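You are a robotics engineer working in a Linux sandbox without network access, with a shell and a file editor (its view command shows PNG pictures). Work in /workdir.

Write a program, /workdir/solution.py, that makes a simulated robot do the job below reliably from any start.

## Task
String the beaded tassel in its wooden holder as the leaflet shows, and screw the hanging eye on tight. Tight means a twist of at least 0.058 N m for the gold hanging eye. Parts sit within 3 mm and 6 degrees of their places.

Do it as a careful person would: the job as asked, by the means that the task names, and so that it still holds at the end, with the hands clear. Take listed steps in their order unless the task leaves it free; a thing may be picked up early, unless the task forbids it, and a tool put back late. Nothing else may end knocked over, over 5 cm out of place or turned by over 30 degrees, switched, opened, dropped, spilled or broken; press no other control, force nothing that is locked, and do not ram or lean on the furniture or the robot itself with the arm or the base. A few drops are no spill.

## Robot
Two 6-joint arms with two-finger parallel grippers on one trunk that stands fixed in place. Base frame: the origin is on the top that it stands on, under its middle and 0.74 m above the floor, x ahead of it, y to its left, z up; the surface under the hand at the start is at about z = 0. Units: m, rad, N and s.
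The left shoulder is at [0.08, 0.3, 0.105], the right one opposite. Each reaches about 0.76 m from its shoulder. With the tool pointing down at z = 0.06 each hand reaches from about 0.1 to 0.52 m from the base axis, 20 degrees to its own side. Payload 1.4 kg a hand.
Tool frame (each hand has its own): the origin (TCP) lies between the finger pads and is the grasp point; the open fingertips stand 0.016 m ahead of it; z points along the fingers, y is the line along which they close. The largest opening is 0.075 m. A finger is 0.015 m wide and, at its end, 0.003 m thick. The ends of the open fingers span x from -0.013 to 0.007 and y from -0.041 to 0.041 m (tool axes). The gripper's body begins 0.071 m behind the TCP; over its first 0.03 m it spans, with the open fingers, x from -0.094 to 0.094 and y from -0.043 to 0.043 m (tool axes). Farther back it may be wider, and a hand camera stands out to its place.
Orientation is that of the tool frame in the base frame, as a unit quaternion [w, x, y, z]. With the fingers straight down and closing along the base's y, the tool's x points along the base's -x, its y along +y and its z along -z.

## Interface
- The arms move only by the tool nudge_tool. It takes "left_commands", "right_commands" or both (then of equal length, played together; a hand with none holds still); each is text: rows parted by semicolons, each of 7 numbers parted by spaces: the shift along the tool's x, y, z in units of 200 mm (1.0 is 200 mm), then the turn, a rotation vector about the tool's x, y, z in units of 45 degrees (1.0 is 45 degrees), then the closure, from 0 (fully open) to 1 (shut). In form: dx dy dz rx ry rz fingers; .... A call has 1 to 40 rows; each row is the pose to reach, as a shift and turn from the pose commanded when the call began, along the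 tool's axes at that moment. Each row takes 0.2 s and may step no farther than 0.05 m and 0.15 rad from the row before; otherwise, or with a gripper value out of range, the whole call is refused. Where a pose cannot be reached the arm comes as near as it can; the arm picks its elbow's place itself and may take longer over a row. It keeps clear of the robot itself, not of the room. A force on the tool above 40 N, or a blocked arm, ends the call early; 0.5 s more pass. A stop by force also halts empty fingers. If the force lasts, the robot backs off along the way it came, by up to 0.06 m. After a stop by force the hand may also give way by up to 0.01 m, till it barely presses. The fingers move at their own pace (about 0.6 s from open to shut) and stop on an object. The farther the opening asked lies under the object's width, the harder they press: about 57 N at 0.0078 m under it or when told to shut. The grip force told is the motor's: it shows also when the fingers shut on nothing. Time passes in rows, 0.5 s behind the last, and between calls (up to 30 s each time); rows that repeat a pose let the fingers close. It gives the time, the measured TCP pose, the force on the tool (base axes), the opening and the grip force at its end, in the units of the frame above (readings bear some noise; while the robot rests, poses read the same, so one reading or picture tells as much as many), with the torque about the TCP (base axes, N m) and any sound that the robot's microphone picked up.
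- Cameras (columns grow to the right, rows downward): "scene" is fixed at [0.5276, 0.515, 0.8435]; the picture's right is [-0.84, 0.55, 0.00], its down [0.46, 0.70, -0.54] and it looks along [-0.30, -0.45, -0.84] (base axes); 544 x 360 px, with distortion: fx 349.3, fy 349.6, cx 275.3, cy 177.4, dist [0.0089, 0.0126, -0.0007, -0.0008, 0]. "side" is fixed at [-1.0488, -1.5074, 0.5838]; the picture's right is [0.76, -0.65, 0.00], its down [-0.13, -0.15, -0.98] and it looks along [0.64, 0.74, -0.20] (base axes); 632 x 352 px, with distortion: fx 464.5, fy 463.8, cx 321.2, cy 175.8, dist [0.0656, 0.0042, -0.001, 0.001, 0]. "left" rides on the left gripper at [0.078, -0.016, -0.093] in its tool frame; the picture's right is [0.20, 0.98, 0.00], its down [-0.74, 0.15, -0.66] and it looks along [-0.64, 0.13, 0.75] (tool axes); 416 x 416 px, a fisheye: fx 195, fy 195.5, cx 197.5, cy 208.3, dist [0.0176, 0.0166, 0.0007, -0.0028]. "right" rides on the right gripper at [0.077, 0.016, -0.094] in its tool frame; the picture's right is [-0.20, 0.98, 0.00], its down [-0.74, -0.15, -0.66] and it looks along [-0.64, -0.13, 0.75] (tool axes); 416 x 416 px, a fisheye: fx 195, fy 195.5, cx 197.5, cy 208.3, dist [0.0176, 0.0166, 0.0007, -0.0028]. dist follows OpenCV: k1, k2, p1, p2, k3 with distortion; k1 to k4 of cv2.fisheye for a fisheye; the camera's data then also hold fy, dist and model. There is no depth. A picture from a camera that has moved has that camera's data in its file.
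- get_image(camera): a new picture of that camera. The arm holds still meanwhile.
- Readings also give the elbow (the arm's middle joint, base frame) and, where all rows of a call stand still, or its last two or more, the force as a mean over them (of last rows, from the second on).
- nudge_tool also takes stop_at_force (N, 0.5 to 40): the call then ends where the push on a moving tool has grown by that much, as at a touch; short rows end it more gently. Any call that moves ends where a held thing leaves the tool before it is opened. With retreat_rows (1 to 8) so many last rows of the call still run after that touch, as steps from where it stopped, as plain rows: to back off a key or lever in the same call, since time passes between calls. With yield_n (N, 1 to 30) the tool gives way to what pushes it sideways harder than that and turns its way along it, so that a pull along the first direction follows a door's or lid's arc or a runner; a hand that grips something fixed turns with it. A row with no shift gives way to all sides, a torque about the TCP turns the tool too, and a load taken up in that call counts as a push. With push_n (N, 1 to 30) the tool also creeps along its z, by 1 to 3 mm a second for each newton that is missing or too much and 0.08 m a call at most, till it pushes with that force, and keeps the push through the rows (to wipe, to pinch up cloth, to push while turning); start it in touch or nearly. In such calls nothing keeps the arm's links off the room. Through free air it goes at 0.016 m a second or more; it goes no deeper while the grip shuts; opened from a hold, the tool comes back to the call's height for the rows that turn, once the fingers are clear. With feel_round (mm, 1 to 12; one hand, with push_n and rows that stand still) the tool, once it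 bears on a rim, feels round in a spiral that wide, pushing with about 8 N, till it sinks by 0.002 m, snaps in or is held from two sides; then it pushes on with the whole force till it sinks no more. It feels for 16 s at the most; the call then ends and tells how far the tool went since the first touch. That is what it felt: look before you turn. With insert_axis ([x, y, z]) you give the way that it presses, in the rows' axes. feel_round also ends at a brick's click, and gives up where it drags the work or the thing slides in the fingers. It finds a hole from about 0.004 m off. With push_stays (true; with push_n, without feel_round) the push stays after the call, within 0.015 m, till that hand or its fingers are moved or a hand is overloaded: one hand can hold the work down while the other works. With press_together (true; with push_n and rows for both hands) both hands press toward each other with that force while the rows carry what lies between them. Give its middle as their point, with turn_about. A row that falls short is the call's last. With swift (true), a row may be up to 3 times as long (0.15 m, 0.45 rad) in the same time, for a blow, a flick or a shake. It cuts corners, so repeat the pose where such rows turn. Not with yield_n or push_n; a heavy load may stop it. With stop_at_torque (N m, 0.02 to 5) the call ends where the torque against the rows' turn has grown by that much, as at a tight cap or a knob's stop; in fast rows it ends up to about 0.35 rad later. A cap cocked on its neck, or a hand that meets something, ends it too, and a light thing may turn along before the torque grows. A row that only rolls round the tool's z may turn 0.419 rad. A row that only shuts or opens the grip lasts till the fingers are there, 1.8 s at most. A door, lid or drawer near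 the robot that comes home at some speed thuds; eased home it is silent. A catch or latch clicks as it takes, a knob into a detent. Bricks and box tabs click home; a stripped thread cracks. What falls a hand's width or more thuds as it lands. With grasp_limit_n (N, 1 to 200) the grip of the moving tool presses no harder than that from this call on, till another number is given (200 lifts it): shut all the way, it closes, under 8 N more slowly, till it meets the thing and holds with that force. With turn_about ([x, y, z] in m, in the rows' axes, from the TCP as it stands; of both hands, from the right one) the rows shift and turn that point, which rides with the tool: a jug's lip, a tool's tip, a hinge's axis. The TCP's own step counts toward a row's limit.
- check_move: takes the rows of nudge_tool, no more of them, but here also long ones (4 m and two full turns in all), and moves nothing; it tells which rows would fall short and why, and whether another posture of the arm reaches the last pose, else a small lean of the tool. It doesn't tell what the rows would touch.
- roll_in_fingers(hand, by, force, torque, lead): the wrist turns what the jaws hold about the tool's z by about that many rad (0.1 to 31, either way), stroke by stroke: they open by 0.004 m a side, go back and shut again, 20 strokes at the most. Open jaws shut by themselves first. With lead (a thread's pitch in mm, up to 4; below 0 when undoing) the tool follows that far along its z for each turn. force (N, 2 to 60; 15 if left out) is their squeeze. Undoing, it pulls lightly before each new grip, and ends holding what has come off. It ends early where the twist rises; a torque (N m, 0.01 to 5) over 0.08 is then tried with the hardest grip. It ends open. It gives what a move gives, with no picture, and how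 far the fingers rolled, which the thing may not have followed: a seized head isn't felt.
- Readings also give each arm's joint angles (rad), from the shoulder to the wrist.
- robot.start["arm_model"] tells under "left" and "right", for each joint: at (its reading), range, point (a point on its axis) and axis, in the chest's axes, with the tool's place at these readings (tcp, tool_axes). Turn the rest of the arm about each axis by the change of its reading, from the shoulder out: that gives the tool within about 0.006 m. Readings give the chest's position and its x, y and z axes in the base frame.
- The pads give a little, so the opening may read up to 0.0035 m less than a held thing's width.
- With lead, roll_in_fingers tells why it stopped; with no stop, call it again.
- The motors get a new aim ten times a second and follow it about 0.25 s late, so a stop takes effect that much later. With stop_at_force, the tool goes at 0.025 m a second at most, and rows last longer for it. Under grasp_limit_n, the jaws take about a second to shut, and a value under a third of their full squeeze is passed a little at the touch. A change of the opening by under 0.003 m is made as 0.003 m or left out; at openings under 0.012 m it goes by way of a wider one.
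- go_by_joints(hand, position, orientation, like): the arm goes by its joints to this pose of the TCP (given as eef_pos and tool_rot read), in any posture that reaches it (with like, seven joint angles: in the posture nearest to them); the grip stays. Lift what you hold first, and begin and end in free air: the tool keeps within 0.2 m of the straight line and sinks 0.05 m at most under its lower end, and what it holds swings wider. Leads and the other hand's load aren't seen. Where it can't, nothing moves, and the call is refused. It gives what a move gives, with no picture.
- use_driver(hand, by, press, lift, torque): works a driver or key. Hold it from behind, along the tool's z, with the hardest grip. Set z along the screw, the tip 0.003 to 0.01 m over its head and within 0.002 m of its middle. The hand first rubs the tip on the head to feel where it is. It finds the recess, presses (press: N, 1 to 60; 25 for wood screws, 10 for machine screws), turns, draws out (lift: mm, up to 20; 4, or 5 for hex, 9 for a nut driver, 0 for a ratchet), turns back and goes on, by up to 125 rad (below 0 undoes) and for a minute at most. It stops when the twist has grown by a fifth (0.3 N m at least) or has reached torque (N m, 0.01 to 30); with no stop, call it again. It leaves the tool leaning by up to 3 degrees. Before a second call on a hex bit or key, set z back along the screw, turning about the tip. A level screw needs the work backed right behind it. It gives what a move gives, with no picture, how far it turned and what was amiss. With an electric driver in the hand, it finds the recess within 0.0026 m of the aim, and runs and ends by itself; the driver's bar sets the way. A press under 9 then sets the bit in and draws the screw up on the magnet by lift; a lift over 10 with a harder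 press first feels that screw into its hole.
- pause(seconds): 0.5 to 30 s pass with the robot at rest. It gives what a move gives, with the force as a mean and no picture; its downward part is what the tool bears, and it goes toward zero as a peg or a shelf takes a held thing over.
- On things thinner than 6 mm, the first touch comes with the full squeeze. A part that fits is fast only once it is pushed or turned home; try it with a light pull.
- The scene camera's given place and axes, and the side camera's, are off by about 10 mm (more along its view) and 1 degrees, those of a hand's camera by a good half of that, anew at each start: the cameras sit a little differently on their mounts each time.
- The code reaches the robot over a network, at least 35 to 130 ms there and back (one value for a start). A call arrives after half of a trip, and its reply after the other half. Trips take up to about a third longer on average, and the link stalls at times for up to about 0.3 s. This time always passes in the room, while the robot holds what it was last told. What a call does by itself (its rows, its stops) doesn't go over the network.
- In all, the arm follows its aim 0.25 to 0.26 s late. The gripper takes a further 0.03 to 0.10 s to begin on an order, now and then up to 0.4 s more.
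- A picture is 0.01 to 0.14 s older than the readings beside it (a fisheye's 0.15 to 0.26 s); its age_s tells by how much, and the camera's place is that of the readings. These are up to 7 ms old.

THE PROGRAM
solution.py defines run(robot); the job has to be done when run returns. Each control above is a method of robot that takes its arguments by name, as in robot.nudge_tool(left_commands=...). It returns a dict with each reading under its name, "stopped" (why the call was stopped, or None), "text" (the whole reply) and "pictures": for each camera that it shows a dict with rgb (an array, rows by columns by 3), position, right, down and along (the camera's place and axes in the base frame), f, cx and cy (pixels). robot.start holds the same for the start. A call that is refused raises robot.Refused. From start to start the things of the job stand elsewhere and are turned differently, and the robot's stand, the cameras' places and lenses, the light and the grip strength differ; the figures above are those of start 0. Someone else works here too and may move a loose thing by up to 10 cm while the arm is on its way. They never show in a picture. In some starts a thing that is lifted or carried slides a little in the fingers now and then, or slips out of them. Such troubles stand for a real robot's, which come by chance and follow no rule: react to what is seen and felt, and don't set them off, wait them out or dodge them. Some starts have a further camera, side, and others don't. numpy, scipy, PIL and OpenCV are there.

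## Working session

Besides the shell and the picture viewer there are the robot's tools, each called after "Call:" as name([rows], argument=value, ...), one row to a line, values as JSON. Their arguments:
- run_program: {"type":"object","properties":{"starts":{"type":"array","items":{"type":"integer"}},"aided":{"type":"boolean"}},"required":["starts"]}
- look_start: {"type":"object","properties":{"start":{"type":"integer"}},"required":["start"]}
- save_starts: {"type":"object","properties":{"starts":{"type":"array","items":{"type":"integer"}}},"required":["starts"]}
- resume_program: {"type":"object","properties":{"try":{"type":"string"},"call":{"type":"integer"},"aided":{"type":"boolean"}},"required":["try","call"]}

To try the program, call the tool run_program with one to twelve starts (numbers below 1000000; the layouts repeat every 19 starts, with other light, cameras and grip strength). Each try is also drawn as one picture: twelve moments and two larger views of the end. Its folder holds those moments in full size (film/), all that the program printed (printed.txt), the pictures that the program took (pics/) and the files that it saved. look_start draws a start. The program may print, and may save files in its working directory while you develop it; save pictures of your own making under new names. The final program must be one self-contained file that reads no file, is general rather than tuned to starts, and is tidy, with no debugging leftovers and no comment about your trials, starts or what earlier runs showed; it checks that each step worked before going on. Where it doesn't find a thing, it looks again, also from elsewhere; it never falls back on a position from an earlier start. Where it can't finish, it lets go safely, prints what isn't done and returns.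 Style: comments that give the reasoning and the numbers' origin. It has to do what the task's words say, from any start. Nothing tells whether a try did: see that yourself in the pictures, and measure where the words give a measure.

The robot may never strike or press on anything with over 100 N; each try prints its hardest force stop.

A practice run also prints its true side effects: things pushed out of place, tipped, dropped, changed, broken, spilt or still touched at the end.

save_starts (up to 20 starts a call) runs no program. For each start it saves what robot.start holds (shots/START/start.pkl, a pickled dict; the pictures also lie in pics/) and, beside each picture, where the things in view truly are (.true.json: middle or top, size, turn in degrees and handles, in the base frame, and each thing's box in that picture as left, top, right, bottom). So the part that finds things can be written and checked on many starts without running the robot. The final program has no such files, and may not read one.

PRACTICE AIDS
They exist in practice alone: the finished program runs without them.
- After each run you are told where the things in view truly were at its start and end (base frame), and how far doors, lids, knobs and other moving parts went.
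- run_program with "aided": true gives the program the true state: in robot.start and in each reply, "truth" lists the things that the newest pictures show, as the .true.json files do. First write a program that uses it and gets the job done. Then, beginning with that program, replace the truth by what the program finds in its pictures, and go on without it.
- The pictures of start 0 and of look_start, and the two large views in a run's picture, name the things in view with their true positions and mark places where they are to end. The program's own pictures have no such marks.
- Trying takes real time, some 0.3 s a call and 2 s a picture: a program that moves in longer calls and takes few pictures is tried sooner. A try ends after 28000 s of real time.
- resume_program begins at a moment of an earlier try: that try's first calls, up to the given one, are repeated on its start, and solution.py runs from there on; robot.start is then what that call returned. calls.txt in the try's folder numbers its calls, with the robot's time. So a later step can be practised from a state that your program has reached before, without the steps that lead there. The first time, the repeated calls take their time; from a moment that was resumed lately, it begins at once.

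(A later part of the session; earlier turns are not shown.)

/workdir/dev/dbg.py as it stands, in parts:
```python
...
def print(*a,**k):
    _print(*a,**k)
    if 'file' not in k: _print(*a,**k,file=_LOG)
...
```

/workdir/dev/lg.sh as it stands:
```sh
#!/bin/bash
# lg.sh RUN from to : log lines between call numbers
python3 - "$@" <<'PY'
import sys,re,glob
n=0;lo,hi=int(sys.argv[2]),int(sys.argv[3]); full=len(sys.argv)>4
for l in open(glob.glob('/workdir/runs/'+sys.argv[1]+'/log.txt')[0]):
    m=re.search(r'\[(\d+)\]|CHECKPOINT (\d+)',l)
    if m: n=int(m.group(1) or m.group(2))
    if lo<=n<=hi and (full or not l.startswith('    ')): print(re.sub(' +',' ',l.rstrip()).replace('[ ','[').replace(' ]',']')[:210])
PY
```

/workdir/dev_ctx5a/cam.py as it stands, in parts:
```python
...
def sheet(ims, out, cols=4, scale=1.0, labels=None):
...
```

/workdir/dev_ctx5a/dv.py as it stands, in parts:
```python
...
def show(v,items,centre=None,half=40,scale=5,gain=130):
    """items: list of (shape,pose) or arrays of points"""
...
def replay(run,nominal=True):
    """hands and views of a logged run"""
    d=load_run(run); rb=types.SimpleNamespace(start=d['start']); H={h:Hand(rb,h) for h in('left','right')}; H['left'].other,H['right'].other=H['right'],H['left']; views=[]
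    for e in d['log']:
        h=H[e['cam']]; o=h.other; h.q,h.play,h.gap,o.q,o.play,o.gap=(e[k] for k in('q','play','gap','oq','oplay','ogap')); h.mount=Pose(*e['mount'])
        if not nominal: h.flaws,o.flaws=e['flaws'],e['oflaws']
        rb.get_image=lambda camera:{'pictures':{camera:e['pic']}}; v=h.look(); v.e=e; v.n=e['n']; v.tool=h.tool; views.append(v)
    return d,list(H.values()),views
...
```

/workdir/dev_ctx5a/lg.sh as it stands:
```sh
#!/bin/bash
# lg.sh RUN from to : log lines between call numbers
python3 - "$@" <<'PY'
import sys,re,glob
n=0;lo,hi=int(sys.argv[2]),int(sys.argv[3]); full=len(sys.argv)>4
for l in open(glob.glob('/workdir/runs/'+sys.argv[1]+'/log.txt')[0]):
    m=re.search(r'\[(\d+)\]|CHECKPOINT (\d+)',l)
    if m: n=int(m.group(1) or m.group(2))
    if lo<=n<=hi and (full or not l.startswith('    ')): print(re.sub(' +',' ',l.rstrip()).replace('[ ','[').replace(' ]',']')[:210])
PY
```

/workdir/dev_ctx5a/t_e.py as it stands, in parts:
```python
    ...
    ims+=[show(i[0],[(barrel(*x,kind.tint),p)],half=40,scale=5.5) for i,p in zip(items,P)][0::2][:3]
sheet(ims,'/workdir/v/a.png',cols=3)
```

Call:
run_program(starts=[1,2,3,4,5,6], aided=true)

```text
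start 1: the program ran to its end; ended at 946 s after 726 calls; force stops 0; side effects: none; picture: runs/040_start1/film.png
truly, at the start (base frame, m): red tassel skirt middle [0.204, 0.149, 0.099], turned 77.0 degrees; gold bell cap middle [0.464, 0.253, 0.008], turned -82.0 degrees; red cord mould middle [0.218, -0.098, 0.012], turned 6.0 degrees; gold spacer ring middle [0.31, 0.288, 0.005], turned 31.0 degrees; green bead middle [0.396, 0.053, 0.011], turned -106.0 degrees; gold spacer ring middle [0.351, 0.47, 0.005], turned -4.0 degrees; white bead middle [0.305, -0.039, 0.009], turned -142.0 degrees; black bead middle [0.361, 0.337, 0.008], turned 24.0 degrees; gold hanging eye middle [0.369, -0.096, 0.009], turned 115.0 degrees; beaded tassel leaflet middle [0.621, 0.148, 0.133], turned -85.0 degrees
truly, at the end (base frame, m): red tassel skirt middle [0.317, 0.15, 0.107], turned 95.0 degrees; gold bell cap middle [0.318, 0.149, 0.094], turned -94.0 degrees; red cord mould middle [0.318, 0.15, 0.114], turned 53.0 degrees; gold spacer ring middle [0.318, 0.149, 0.13], turned 7.0 degrees; green bead middle [0.318, 0.15, 0.145], turned -123.0 degrees; gold spacer ring middle [0.318, 0.149, 0.16], turned -43.0 degrees; white bead middle [0.318, 0.149, 0.174], turned -85.0 degrees; black bead middle [0.317, 0.149, 0.19], turned -4.0 degrees; beaded tassel leaflet middle [0.621, 0.148, 0.133], turned -85.0 degrees
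ALL DONE

start 2: the program ran to its end; ended at 938 s after 702 calls; force stops 0; side effects: none; picture: runs/040_start2/film.png
truly, at the start (base frame, m): red tassel skirt middle [0.184, -0.166, 0.099], turned -102.0 degrees; gold bell cap middle [0.36, 0.017, 0.008], turned -75.0 degrees; red cord mould middle [0.355, -0.077, 0.012], turned -47.0 degrees; gold spacer ring middle [0.167, -0.007, 0.005], turned -70.0 degrees; green bead middle [0.196, 0.201, 0.011], turned 154.0 degrees; gold spacer ring middle [0.335, 0.122, 0.005], turned 23.0 degrees; white bead middle [0.342, -0.143, 0.009], turned 173.0 degrees; black bead middle [0.419, 0.229, 0.008], turned 168.0 degrees; gold hanging eye middle [0.165, -0.075, 0.009], turned 6.0 degrees; beaded tassel leaflet middle [0.528, -0.027, 0.133], turned -93.0 degrees
truly, at the end (base frame, m): red tassel skirt middle [0.268, 0.001, 0.107], turned -92.0 degrees; gold bell cap middle [0.268, 0.001, 0.094], turned -68.0 degrees; red cord mould middle [0.268, 0.001, 0.114], turned -34.0 degrees; gold spacer ring middle [0.268, 0.0, 0.16], turned -81.0 degrees; green bead middle [0.268, 0.001, 0.145], turned 132.0 degrees; gold spacer ring middle [0.268, 0.001, 0.13], turned 4.0 degrees; white bead middle [0.268, 0.0, 0.174], turned -156.0 degrees; black bead middle [0.268, 0.0, 0.19], turned 120.0 degrees; gold hanging eye middle [0.268, 0.0, 0.214], turned -25.0 degrees; beaded tassel leaflet middle [0.528, -0.027, 0.133], turned -93.0 degrees
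ALL DONE

start 3: the program ran to its end; ended at 998 s after 758 calls; force stops 0; side effects: none; picture: runs/040_start3/film.png
truly, at the start (base frame, m): red tassel skirt middle [0.234, 0.039, 0.099], turned -72.0 degrees; gold bell cap middle [0.318, 0.077, 0.008], turned -23.0 degrees; red cord mould middle [0.467, 0.021, 0.012], turned 167.0 degrees; gold spacer ring middle [0.363, -0.305, 0.005], turned 135.0 degrees; green bead middle [0.291, -0.216, 0.011], turned 116.0 degrees; gold spacer ring middle [0.141, 0.104, 0.005], turned -139.0 degrees; white bead middle [0.248, -0.113, 0.009], turned 59.0 degrees; black bead middle [0.176, 0.16, 0.008], turned 9.0 degrees; gold hanging eye middle [0.403, -0.189, 0.009], turned -119.0 degrees; beaded tassel leaflet middle [0.648, -0.071, 0.133], turned -91.0 degrees
truly, at the end (base frame, m): red tassel skirt middle [0.317, -0.05, 0.107], turned -94.0 degrees; gold bell cap middle [0.318, -0.049, 0.094], turned -31.0 degrees; red cord mould middle [0.318, -0.05, 0.114], turned 157.0 degrees; gold spacer ring middle [0.317, -0.049, 0.16], turned 174.0 degrees; green bead middle [0.318, -0.049, 0.145], turned 135.0 degrees; gold spacer ring middle [0.318, -0.049, 0.13], turned -177.0 degrees; white bead middle [0.318, -0.049, 0.174], turned 60.0 degrees; black bead middle [0.317, -0.049, 0.19], turned -28.0 degrees; gold hanging eye middle [0.318, -0.05, 0.214], turned -22.0 degrees
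ALL DONE

start 4: the program ran to its end; ended at 910 s after 657 calls; force stops 0; side effects: none; picture: runs/040_start4/film.png
truly, at the start (base frame, m): red tassel skirt middle [0.437, -0.162, 0.099], turned 138.0 degrees; gold bell cap middle [0.254, 0.146, 0.008], turned 66.0 degrees; red cord mould middle [0.15, -0.049, 0.012], turned 171.0 degrees; gold spacer ring middle [0.393, -0.301, 0.005], turned -31.0 degrees; green bead middle [0.313, 0.254, 0.011], turned 133.0 degrees; gold spacer ring middle [0.333, 0.17, 0.005], turned 31.0 degrees; white bead middle [0.366, -0.24, 0.009], turned -1.0 degrees; black bead middle [0.178, 0.258, 0.008], turned -153.0 degrees; gold hanging eye middle [0.398, -0.094, 0.009], turned -76.0 degrees; beaded tassel leaflet middle [0.646, -0.051, 0.133], turned -90.0 degrees
truly, at the end (base frame, m): red tassel skirt middle [0.318, 0.0, 0.107], turned -177.0 degrees; gold bell cap middle [0.317, 0.001, 0.094], turned 81.0 degrees; red cord mould middle [0.318, 0.001, 0.114], turned 164.0 degrees; gold spacer ring middle [0.318, 0.001, 0.13], turned 29.0 degrees; green bead middle [0.317, 0.0, 0.145], turned 104.0 degrees; gold spacer ring middle [0.317, 0.001, 0.16], turned 40.0 degrees; white bead middle [0.317, 0.001, 0.174], turned 51.0 degrees; black bead middle [0.317, 0.001, 0.19], turned -166.0 degrees; gold hanging eye middle [0.318, 0.0, 0.214], turned -28.0 degrees
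ALL DONE

start 5: the program ran to its end; ended at 849 s after 643 calls; force stops 0; side effects: none; picture: runs/040_start5/film.png
truly, at the start (base frame, m): red tassel skirt middle [0.399, 0.217, 0.099], turned 129.0 degrees; gold bell cap middle [0.371, -0.137, 0.008], turned -166.0 degrees; red cord mould middle [0.093, -0.154, 0.012], turned -34.0 degrees; gold spacer ring middle [0.238, -0.272, 0.005], turned -168.0 degrees; green bead middle [0.249, -0.06, 0.011], turned 8.0 degrees; gold spacer ring middle [0.232, 0.112, 0.005], turned -47.0 degrees; white bead middle [0.24, -0.134, 0.009], turned -167.0 degrees; black bead middle [0.503, 0.339, 0.008], turned 63.0 degrees; gold hanging eye middle [0.414, 0.003, 0.009], turned 170.0 degrees; beaded tassel leaflet middle [0.603, 0.041, 0.133], turned -102.0 degrees
truly, at the end (base frame, m): red tassel skirt middle [0.317, 0.05, 0.107], turned 87.0 degrees; gold bell cap middle [0.317, 0.049, 0.094], turned -164.0 degrees; red cord mould middle [0.317, 0.05, 0.114], turned 5.0 degrees; gold spacer ring middle [0.317, 0.05, 0.13], turned -120.0 degrees; green bead middle [0.317, 0.05, 0.145], turned 15.0 degrees; gold spacer ring middle [0.317, 0.05, 0.16], turned -51.0 degrees; white bead middle [0.317, 0.05, 0.174], turned -150.0 degrees; black bead middle [0.317, 0.049, 0.19], turned 16.0 degrees; gold hanging eye middle [0.317, 0.05, 0.214], turned 53.0 degrees
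ALL DONE

start 6: the program ran to its end; ended at 702 s after 615 calls; force stops 0; side effects: tassel eye is still touched; picture: runs/040_start6/film.png
truly, at the start (base frame, m): red tassel skirt middle [0.368, -0.008, 0.099], turned 8.0 degrees; gold bell cap middle [0.088, 0.069, 0.008], turned -179.0 degrees; red cord mould middle [0.326, -0.122, 0.012], turned 7.0 degrees; gold spacer ring middle [0.247, 0.178, 0.005], turned -180.0 degrees; green bead middle [0.401, 0.125, 0.011], turned 27.0 degrees; gold spacer ring middle [0.432, 0.438, 0.005], turned 158.0 degrees; white bead middle [0.484, -0.02, 0.009], turned 43.0 degrees; black bead middle [0.263, 0.073, 0.008], turned -79.0 degrees; gold hanging eye middle [0.178, -0.162, 0.009], turned 66.0 degrees; beaded tassel leaflet middle [0.582, 0.284, 0.133], turned -88.0 degrees
truly, at the end (base frame, m): red tassel skirt middle [0.317, 0.15, 0.107], turned 45.0 degrees; gold bell cap middle [0.318, 0.15, 0.094], turned -144.0 degrees; red cord mould middle [0.318, 0.151, 0.114], turned 97.0 degrees; gold spacer ring middle [0.318, 0.15, 0.16], turned 161.0 degrees; green bead middle [0.318, 0.15, 0.145], turned -3.0 degrees; gold spacer ring middle [0.318, 0.15, 0.13], turned 109.0 degrees; white bead middle [0.318, 0.15, 0.174], turned 54.0 degrees; black bead middle [0.317, 0.15, 0.19], turned -15.0 degrees; gold hanging eye middle [0.321, 0.151, 0.264], turned 72.0 degrees; beaded tassel leaflet middle [0.582, 0.284, 0.133], turned -88.0 degrees
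   [407] STOP stopped in row 5 (right hand): the held thing left the tool; the commanded pose is now the measured one
SETBACK [408] the gold hanging eye slipped out of the right hand
SETBACK [479] the eye missed the rod's end
SETBACK [508] the eye missed the rod's end
SETBACK [569] the eye missed the rod's end
SETBACK [611] the eye missed the rod's end
GAVE UP
```

```bash
cd /workdir/dev; grep -E "CHECKPOINT|stroke|plan|gap|pull" ../runs/040_start1/log.txt | tail -42 | cut -c1-190; echo; ./lg.sh 040_start6 380 520 f
```

```text
CHECKPOINT 239 t=309
  seen-map [-0.33 -0.12  0.  ] miss [ 1.34  1.1  -0.78] [1.7 0.7 1.7] gap 22.9
   load [256] 1.00/0.73 [-0.37 -1.21  0.61] gap 0.0 TRUE [0.351, 0.469, 0.048] tilt 0 yaw -4.0 expected [352.05 469.09  49.23]
   load [260] 0.91/0.71 [-0.94 -0.38 -0.05] gap -1.3 TRUE [0.318, 0.15, 0.224] tilt 1 yaw -49.0 expected [314.34 149.53 224.06]
CHECKPOINT 294 t=366
  seen-map [-0.5  -0.66  0.  ] miss [-1.21  0.3   0.55] [ 1.  -2.2  0.2] gap 23.0
   load [309] 0.82/0.63 [ 4.46 -3.18 -2.43] gap 0.0 TRUE [0.304, -0.039, 0.05] tilt 1 yaw -143.0 expected [299.77 -40.61  50.9 ]
   load [313] 0.91/0.63 [ 1.41 -0.01 -0.21] gap 0.0 TRUE [0.318, 0.149, 0.228] tilt 0 yaw -123.0 expected [313.79 149.   227.76]
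CHECKPOINT 330 t=407
  seen-map [ 0.31  0.11 -0.  ] miss [ 0.52 -0.11 -0.76] [ 1.7 -0.2  0.4] gap 18.4
   load [345] 1.00/0.52 [ 3.21  0.97 -1.45] gap 0.0 TRUE [0.362, 0.337, 0.052] tilt 0 yaw 24.0 expected [361.68 336.18  53.02]
   load [349] 0.74/0.52 [ 3.33 -1.34 -1.38] gap 0.0 TRUE [0.32, 0.151, 0.226] tilt 0 yaw -16.0 expected [314.76 150.05 226.18]
CHECKPOINT 368 t=448
  seen-map [-2.02 -1.96  0.  ] miss [-0.4  -0.78 -0.23] [2.3 0.6 0.3] gap 18.4
   load [383] 1.00/0.38 [0.81 1.17 1.02] gap 0.0 TRUE [0.369, -0.097, 0.051] tilt 90 yaw 114.0 expected [ 352.02 -106.1    51.89]
   load [387] 1.00/0.39 [-1.68 -0.77 -1.17] gap -0.2 TRUE [0.315, 0.154, 0.231] tilt 1 yaw 138.0 expected [313.66 150.   222.32]
  pull [-1.07 -2.05  4.03] way [-1.37  0.27  1.84] then [-1.25  0.72 -0.01]
CHECKPOINT 414 t=494
  plan left -6.691758115827352 -110.0 110.0 0.0
   gap 30.099999999999998
CHECKPOINT 445 t=540
stroke 0 eye [0.317, 0.146, 0.218] 1 sk 0.107 90.0 rel -60 (array([0.05]), 'open 0.06', 0.0182, array([313.4, 146.4, 205.6]))
stroke 1 eye [0.317, 0.147, 0.218] 1 sk 0.107 90.0 rel -171 (array([0.05]), 'open 0.03', 0.0184, array([311.2, 143.5, 205.6]))
stroke 2 eye [0.316, 0.146, 0.218] 1 sk 0.107 91.0 rel 79 (array([0.07]), 'open 0.01', 0.0184, array([311.5, 145.5, 206.2]))
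stroke 3 eye [0.316, 0.147, 0.217] 1 sk 0.107 91.0 rel -30 (array([0.08]), 'open 0.05', 0.0182, array([310.7, 143. , 205.1]))
stroke 4 eye [0.316, 0.146, 0.217] 1 sk 0.107 91.0 rel -140 (array([0.06, 0.05, 0.08, 0.07, 0.09, 0.05]), 'open -0.01', 0.0178, array([310.6, 142.5, 205.4]))
stroke 5 eye [0.316, 0.148, 0.217] 1 sk 0.107 91.0 rel 110 (array([0.07, 0.04, 0.07, 0.06, 0.07, 0.08]), 'open 0.00', 0.0176, array([310.5, 143.3, 205.6]))
stroke 6 eye [0.316, 0.147, 0.217] 1 sk 0.107 92.0 rel 1 (array([0.05, 0.06, 0.05, 0.09, 0.06, 0.06]), 'open 0.02', 0.018, array([311. , 144.4, 205.5]))
stroke 7 eye [0.316, 0.147, 0.217] 1 sk 0.107 92.0 rel -109 (array([0.04, 0.07, 0.06, 0.06, 0.05, 0.03]), 'open 0.04', 0.0175, array([311.2, 141.7, 206. ]))
stroke 8 eye [0.316, 0.147, 0.216] 1 sk 0.107 92.0 rel 143 (array([0.03, 0.06, 0.06, 0.07, 0.08, 0.07]), 'open 0.01', 0.0178, array([310.4, 144. , 206.4]))
stroke 9 eye [0.316, 0.148, 0.216] 1 sk 0.107 92.0 rel 33 (array([0.03, 0.06, 0.05, 0.05, 0.06, 0.08]), 'open 0.03', 0.0178, array([311.5, 141.5, 206.1]))
stroke 10 eye [0.317, 0.148, 0.216] 1 sk 0.107 92.0 rel -76 (array([0.02, 0.03, 0.09, 0.08, 0.07, 0.06]), 'open 0.04', 0.0176, array([312.1, 142.7, 206.3]))
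stroke 11 eye [0.316, 0.146, 0.216] 1 sk 0.107 92.0 rel 174 (array([0.04, 0.08, 0.06, 0.04, 0.06, 0.08]), 'open 0.03', 0.0178, array([312. , 141.8, 206.1]))
stroke 12 eye [0.316, 0.148, 0.215] 1 sk 0.107 93.0 rel 63 (array([0.04, 0.03, 0.07, 0.08, 0.06, 0.07]), 'open 0.02', 0.0176, array([311.4, 143.4, 206.9]))
stroke 13 eye [0.316, 0.147, 0.215] 1 sk 0.107 93.0 rel -45 (array([0.03, 0.05, 0.06, 0.04, 0.09, 0.08]), 'open 0.01', 0.0178, array([311.7, 142.8, 206.5]))
stroke 14 eye [0.315, 0.148, 0.215] 1 sk 0.107 93.0 rel -156 (array([0.02, 0.01, 0.07, 0.06, 0.1 , 0.06]), 'open 0.04', 0.0176, array([310.9, 140.7, 206. ]))
stroke 15 eye [0.315, 0.147, 0.215] 1 sk 0.107 93.0 rel 96 (array([0.05, 0.07, 0.06, 0.05, 0.05, 0.06]), 'open -0.00', 0.0178, array([309.3, 145.8, 205.9]))
stroke 16 eye [0.314, 0.145, 0.215] 2 sk 0.107 93.0 rel -15 (array([0.04, 0.06, 0.06, 0.06, 0.08, 0.03]), 'open 0.04', 0.0176, array([310.5, 143.7, 206. ]))
stroke 17 eye [0.315, 0.146, 0.214] 1 sk 0.107 94.0 rel -125 (array([0.04, 0.06, 0.07, 0.03, 0.06, 0.04]), 'open 0.03', 0.0176, array([310.2, 143.7, 206.3]))
stroke 18 eye [0.316, 0.145, 0.214] 1 sk 0.107 96.0 rel 122 (array([0.06, 0.08, 0.07, 0.06, 0.04, 0.07]), 'open 0.00', 0.0176, array([309.3, 143.3, 205.8]))
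stroke 19 eye [0.316, 0.146, 0.214] 1 sk 0.107 96.0 rel 15 (array([0.07, 0.06, 0.09, 0.09, 0.16, 0.2 ]), 'open -0.04', 0.0176, array([310.4, 144.4, 206.8]))
stroke 20 eye [0.315, 0.141, 0.214] 3 sk 0.108 95.0 rel 0 (array([0.28]), 'open 0.07', 0.0178, array([309.9, 144.4, 204.9]))

 [381] l load 0.91/0.55 [-2.76 0.34 14.67] fixed 0.71/0.97 [316.6 156.56 207.05] d [-5.92 1.81 -1.31]
 fingers 0.89/1.00 [2.87 -2.81 -4.77] [382] r load 0.93/0.52 [-1.06 -0.95 10.79] fixed 0.83/1.00 [323.31 155.55 201.18] d [1.17 3.35 -5.42]
 way [-1.04 0.2 -5.17] slid [-0.77 1.24 -0.89] TRUE [0.319, 0.15, 0.217] tilt 1 yaw -18.0
 [384] l load 1.00/0.52 [-2.98 0.43 14.95] fixed 0.76/0.99 [316.58 156.53 206.74] d [-5.53 1.53 -2.89]
 fingers 0.94/1.00 [3.1 -3.05 -4.42] [385] r load 0.93/0.52 [-0.95 -1.05 10.62] fixed 0.72/1.00 [322.34 154.41 201.48] d [0.74 2.19 -7.04]
 way [-0.71 -0.04 -6.72] slid [-0.73 1.25 -1.] TRUE [0.318, 0.15, 0.219] tilt 1 yaw -18.0
 [387] l load 1.00/0.52 [-2.85 0.4 14.67] fixed 0.69/0.81 [318.63 156.01 205.88] d [-2.72 0.46 12.95]
 fingers 0.73/1.00 [3.4 -1.9 -5.39] [388] r load 1.00/0.35 [-1.75 -0.53 9.51] fixed 0.78/0.90 [322.39 153.68 202.09] d [0.39 -0.45 10.1]
 way [0.54 -0.58 10.55] slid [-0.78 1.28 -1.05] TRUE [0.318, 0.151, 0.202] tilt 1 yaw -18.0
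 inserted [0.63 -0.5 -1.16] [1.7 -0.5 1.8] [0.54 -0.58 10.55]
 inspect [392] l black_bead 0.80/1.00 last 0.90/1.00 neg 0.00/1.00 [1.52 0.02 -1.31] [-0.13 -0.14] TRUE [0.318, 0.151, 0.19] tilt 0 yaw -17.0
 inspect [393] r black_bead 0.77/1.00 last 0.96/1.00 neg 0.24/1.00 [5.94 0.26 -4.97] [1.19 0.49] TRUE [0.318, 0.151, 0.19] tilt 0 yaw -17.0
CHECKPOINT 393 t=479
gold hanging eye right cost 0.37 heading -22 lean -10 [174.08 -156.21 9.3] lying
 seen-map [0.43 -0.73 0.] miss [-0.58 0.39 -0.82] [0.8 0.7 2.7] gap 18.599999999999998
 [407] STOP stopped in row 5 (right hand): the held thing left the tool; the commanded pose is now the measured one
SETBACK [408] the gold hanging eye slipped out of the right hand
gold hanging eye left cost 0.12 heading -80 lean 25 [150.15 -136.17 6.2] ?
 examined upright 0.5062759354652129 TRUE [0.147, -0.136, 0.016] tilt 0 yaw 22.0
gold hanging eye left cost 0.13 heading -80 lean 25 [152.82 -135.59 6.2]
 seen-map [0.49 0.69 0.] miss [2.37 3.08 -2.14] [0.2 -2.2 -0.2] gap 18.2
 load [456] 0.49/0.68 [-2.82 -2.36 -0.51] gap 0.0 TRUE [0.143, -0.143, 0.062] tilt 1 yaw 23.0 expected [152.89 -142.14 52.98]
 load [460] 0.41/0.68 [-0.51 -3.24 -0.] gap 0.0 TRUE [0.309, 0.148, 0.227] tilt 2 yaw 73.0 expected [313.68 154.55 215.71]
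 watcher 70 55 0.09 across 1.00
 [465] l load 0.40/0.69 [3.22 0.8 13.49] fixed 0.73/0.88 [318.87 154.65 205.57] d [6.86 2.73 -3.9]
 fingers 0.71/1.00 [2.14 -1.24 -3.2] [466] r load 0.82/0.45 [4.81 4.2 10.85] fixed 0.82/1.00 [322.36 156.59 201.52] d [9.17 1.32 -6.4]
 way [7.88 -1.01 -6.24] slid [0.43 -0.18 -2.57] TRUE [0.308, 0.149, 0.227] tilt 2 yaw 73.0
 [472] l load 0.49/0.68 [2.27 0.16 14.31] fixed 0.76/0.95 [318.93 154.74 204.65] d [-1.25 4.13 -4.22]
 fingers 0.57/1.00 [1.24 -0.87 -2.72] [473] r load 0.82/0.45 [4.01 3.85 10.93] fixed 0.83/1.00 [322.43 158.09 201.5] d [2.13 3.34 -6.9]
 way [0.08 -0.56 -6.81] slid [-0.03 -0.16 -2.35] TRUE [0.316, 0.149, 0.227] tilt 2 yaw 73.0
 [475] l load 0.42/0.68 [3.48 0.3 12.6] fixed 0.75/0.87 [324.4 150.9 205.64] d [0.98 2.48 0.78]
 fingers 0.71/1.00 [1.05 -0.97 -3.04] [476] r load 0.88/0.45 [3.84 3.82 11.] fixed 0.81/1.00 [328.15 151.4 201.47] d [3.37 0.12 -1.44]
 way [2.31 -1.61 -1.4] slid [0. -0.13 -2.35] TRUE [0.32, 0.145, 0.222] tilt 3 yaw 73.0
 inserted [-3.79 2.83 -7.76] [0.7 -0.9 6.8] [2.31 -1.61 -1.4]
 [478] l load 0.51/0.68 [2.58 -0.02 13.68] fixed 0.73/1.00 [316.63 155.72 207.37] d [-6.49 7.77 -14.91]
 fingers 0.86/1.00 [1.75 -1.65 -1.6] [479] r load 0.76/0.57 [5.76 4.14 11.67] fixed 0.82/1.00 [322.13 157.2 201.95] d [-0.97 5.35 -18.9]
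 way [-1.09 5.48 -18.73] slid [0.69 -3.9 -2.5] TRUE [0.318, 0.146, 0.239] tilt 2 yaw 73.0
 pull [-1.01 0.48 17.99] way [2.31 -1.61 -1.4] then [-1.09 5.48 -18.73]
SETBACK [479] the eye missed the rod's end
 load [490] 0.42/0.67 [-0.71 -4.06 0.36] gap 0.0 TRUE [0.312, 0.149, 0.229] tilt 1 yaw 73.0 expected [316.3 156.18 217.17]
 watcher 60 55 0.09 across 0.98
 [495] l load 0.50/0.67 [2.51 0.04 13.71] fixed 0.78/0.93 [319.13 154.92 204.8] d [3.54 2.67 -6.33]
 fingers 0.79/1.00 [5.64 -3.88 1.51] [496] r load 0.68/0.58 [7.23 4. 13.64] fixed 0.81/1.00 [324.2 154.57 202.48] d [5.18 0.44 -8.23]
 way [3.52 -1.64 -7.98] slid [0.05 0.1 -2.35] TRUE [0.312, 0.149, 0.229] tilt 1 yaw 73.0
 [501] l load 0.50/0.67 [2.42 0.1 13.8] fixed 0.75/0.97 [318.73 155.19 204.53] d [-0.68 4.76 -4.9]
 fingers 0.79/1.00 [5.25 -4.33 2.62] [502] r load 0.65/0.61 [7.4 5.11 14.66] fixed 0.78/1.00 [325.39 156.17 202.51] d [2.47 3.47 -6.65]
 way [-0.04 0.27 -6.36] slid [0.19 0.11 -1.66] TRUE [0.315, 0.147, 0.227] tilt 2 yaw 72.0
 [504] l load 0.41/0.69 [3.7 0.58 12.59] fixed 0.74/0.87 [324.39 152.02 205.35] d [2.09 2.83 0.57]
 fingers 0.70/1.00 [5.72 -4.02 2.6] [505] r load 0.52/0.61 [6.98 4.87 14.17] fixed 0.79/1.00 [330.27 149.94 203.01] d [2.37 -0.09 -1.37]
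 way [1.77 -0.69 -1.11] slid [0.23 0.23 -2.58] TRUE [0.319, 0.145, 0.222] tilt 2 yaw 72.0
 inserted [-3.32 2.01 -7.3] [1.4 -0.5 5.2] [1.77 -0.69 -1.11]
 [507] l load 0.53/0.67 [2.37 0.12 13.93] fixed 0.81/1.00 [316.87 156.02 207.02] d [-6.47 7.71 -14.12]
 fingers 0.80/1.00 [2.25 -3.58 -3.36] [508] r load 0.59/0.45 [2.56 3.76 9.99] fixed 0.72/1.00 [324.92 154.6 203.14] d [-0.28 5.41 -17.93]
 way [-0.58 5.31 -18.17] slid [0.48 -3.87 -2.65] TRUE [0.317, 0.146, 0.239] tilt 2 yaw 73.0
 pull [-0.18 0.51 16.99] way [1.77 -0.69 -1.11] then [-0.58 5.31 -18.17]
SETBACK [508] the eye missed the rod's end
 load [519] 0.49/0.67 [-0.35 -3.98 0.27] gap -0.3 TRUE [0.311, 0.149, 0.231] tilt 1 yaw 73.0 expected [315.66 155.85 219.45]
 watcher 60 55 0.09 across 0.98
```

View /workdir/runs/040_start1/film.png

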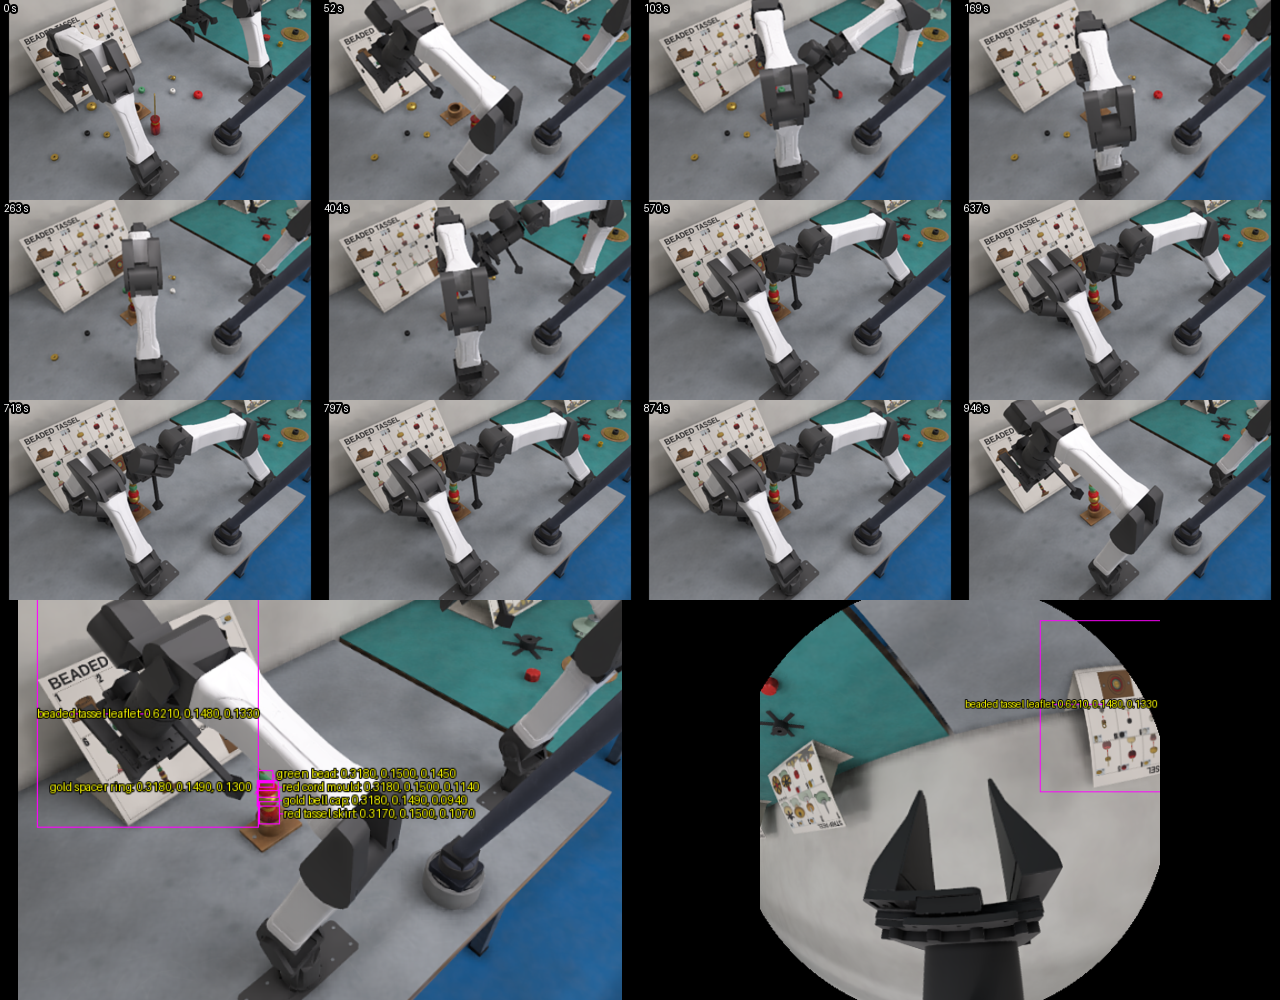

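```bash
cd /workdir/dev; ./lg.sh 040_start6 405 456 f | cut -c1-200; cat > t_x.py <<'E'
from dv import *
d,H,V=replay('040_start6',False)
ims=[]
for v in V:
    if 409<=v.n<=479:
        t=[t for t in v.e['truth'] or [] if 'eye' in t['name']]
        if not t: continue
        c=np.array(t[0]['centre']); im=show(v,[c],c,45,3); cv2.putText(im,'%d %s'%(v.n,v.hand.name),(3,14),0,.5,(255,255,0)); ims.append(im)
print(len(ims)); sheet(ims[-15:],'/workdir/v/a.png',5)
E
python3 t_x.py
```

```text
 [407] STOP stopped in row 5 (right hand): the held thing left the tool; the commanded pose is now the measured one
SETBACK [408] the gold hanging eye slipped out of the right hand
gold hanging eye left cost 0.12 heading -80 lean 25 [150.15 -136.17 6.2] ?
 examined upright 0.5062759354652129 TRUE [0.147, -0.136, 0.016] tilt 0 yaw 22.0
gold hanging eye left cost 0.13 heading -80 lean 25 [152.82 -135.59 6.2]
 seen-map [0.49 0.69 0.] miss [2.37 3.08 -2.14] [0.2 -2.2 -0.2] gap 18.2
 load [456] 0.49/0.68 [-2.82 -2.36 -0.51] gap 0.0 TRUE [0.143, -0.143, 0.062] tilt 1 yaw 23.0 expected [152.89 -142.14 52.98]
17
```

View /workdir/v/a.png

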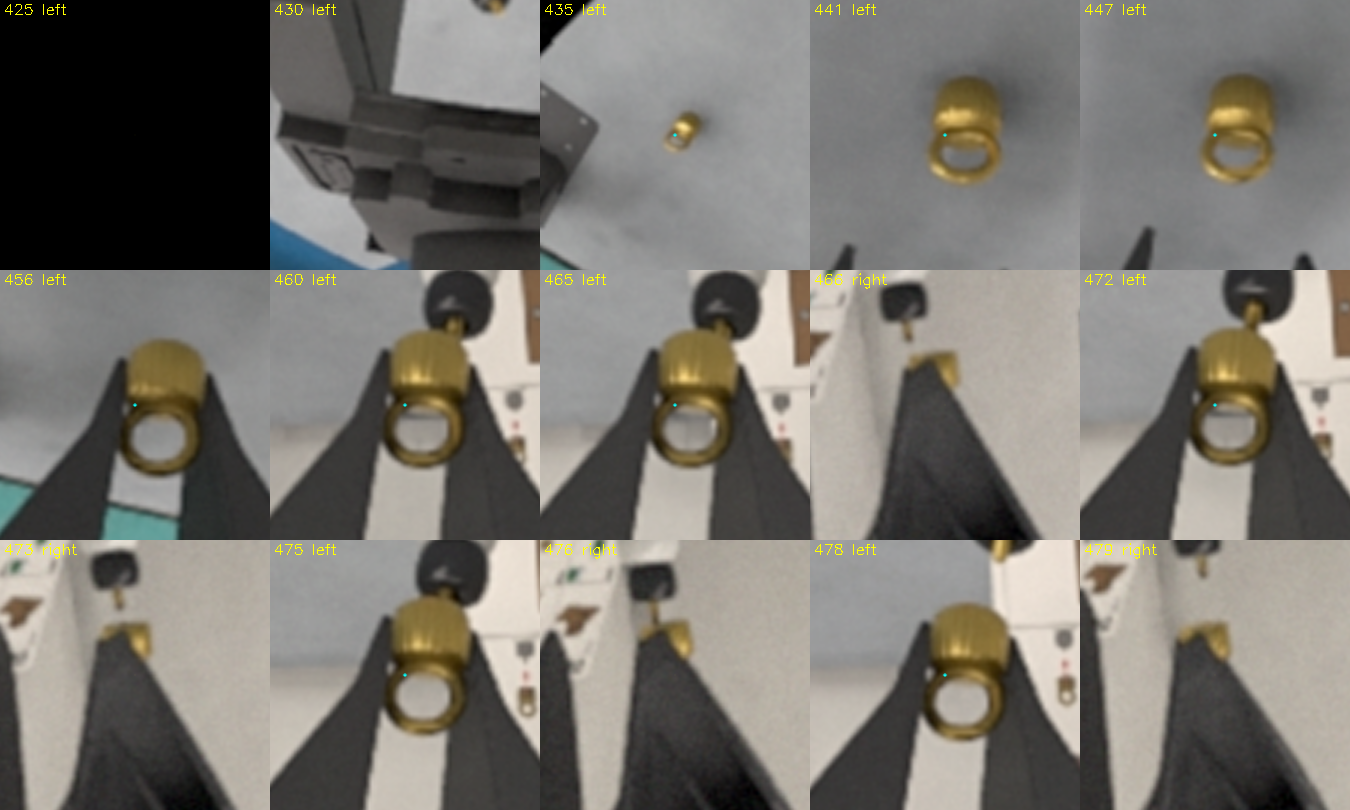

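```bash
cd /workdir/dev; grep -n "raised\|\.kinds\|kind\.shape\|load\.kind\.shape" p*.py | cut -c1-170
```

```text
p2_view.py:21:    def raised(self, height):
p5_scene.py:68:        body = guess(np.concatenate([piece.points for piece in kind.shape if piece.tint == kind.tint]))
p5_scene.py:74:        fit = view.fit(kind.shape, guess, 0.08 * distance, tilt, (reach, (reach + 2) // 2, 2, 2))
p5_scene.py:86:    points, normals, tints = view.outline(kind.shape, fit.pose)
p5_scene.py:112:        self.kinds = {kind: [kind is EYE] for kind in KINDS}  # those still on the table; only the eye comes lying
p5_scene.py:125:        self.kinds[kind] = [False, True]
p5_scene.py:130:        kinds = dict(self.kinds)
p5_scene.py:145:            same = [Thing(sighting.kind, pose, len(self.kinds[sighting.kind]) == 1)]
p7_job.py:263:        fit = view.fit(load.kind.shape, was, 3 * MM, 2 * DEG)
p7_job.py:319:            pieces += [piece.raised(height + kind.height) for piece in kind.shape]
p7_job.py:322:        return pieces + [EYE.shape[0].raised(0.5 * MM) if self.eye_on else rod(self.top).raised(-ROD_TIP)]
p7_job.py:369:            load = view.fit(hand.load.kind.shape, tool @ hand.load.pose, 3 * MM, 2 * DEG)
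p7_job.py:370:            view.blockers.append((load.pose, hand.load.kind.shape))
p7_job.py:416:        del self.scene.kinds[SKIRT]
p7_job.py:426:            nx = (BEADS + [EYE])[min(len(self.strung), 7)]; neg = view.fit([p.raised(self.top - ROD_TIP + nx.height) for p in nx.shape], fit.pose, 1.5 * MM,
p7_job.py:448:            del self.scene.kinds[kind]
p7_job.py:490:        del self.scene.kinds[EYE]
```

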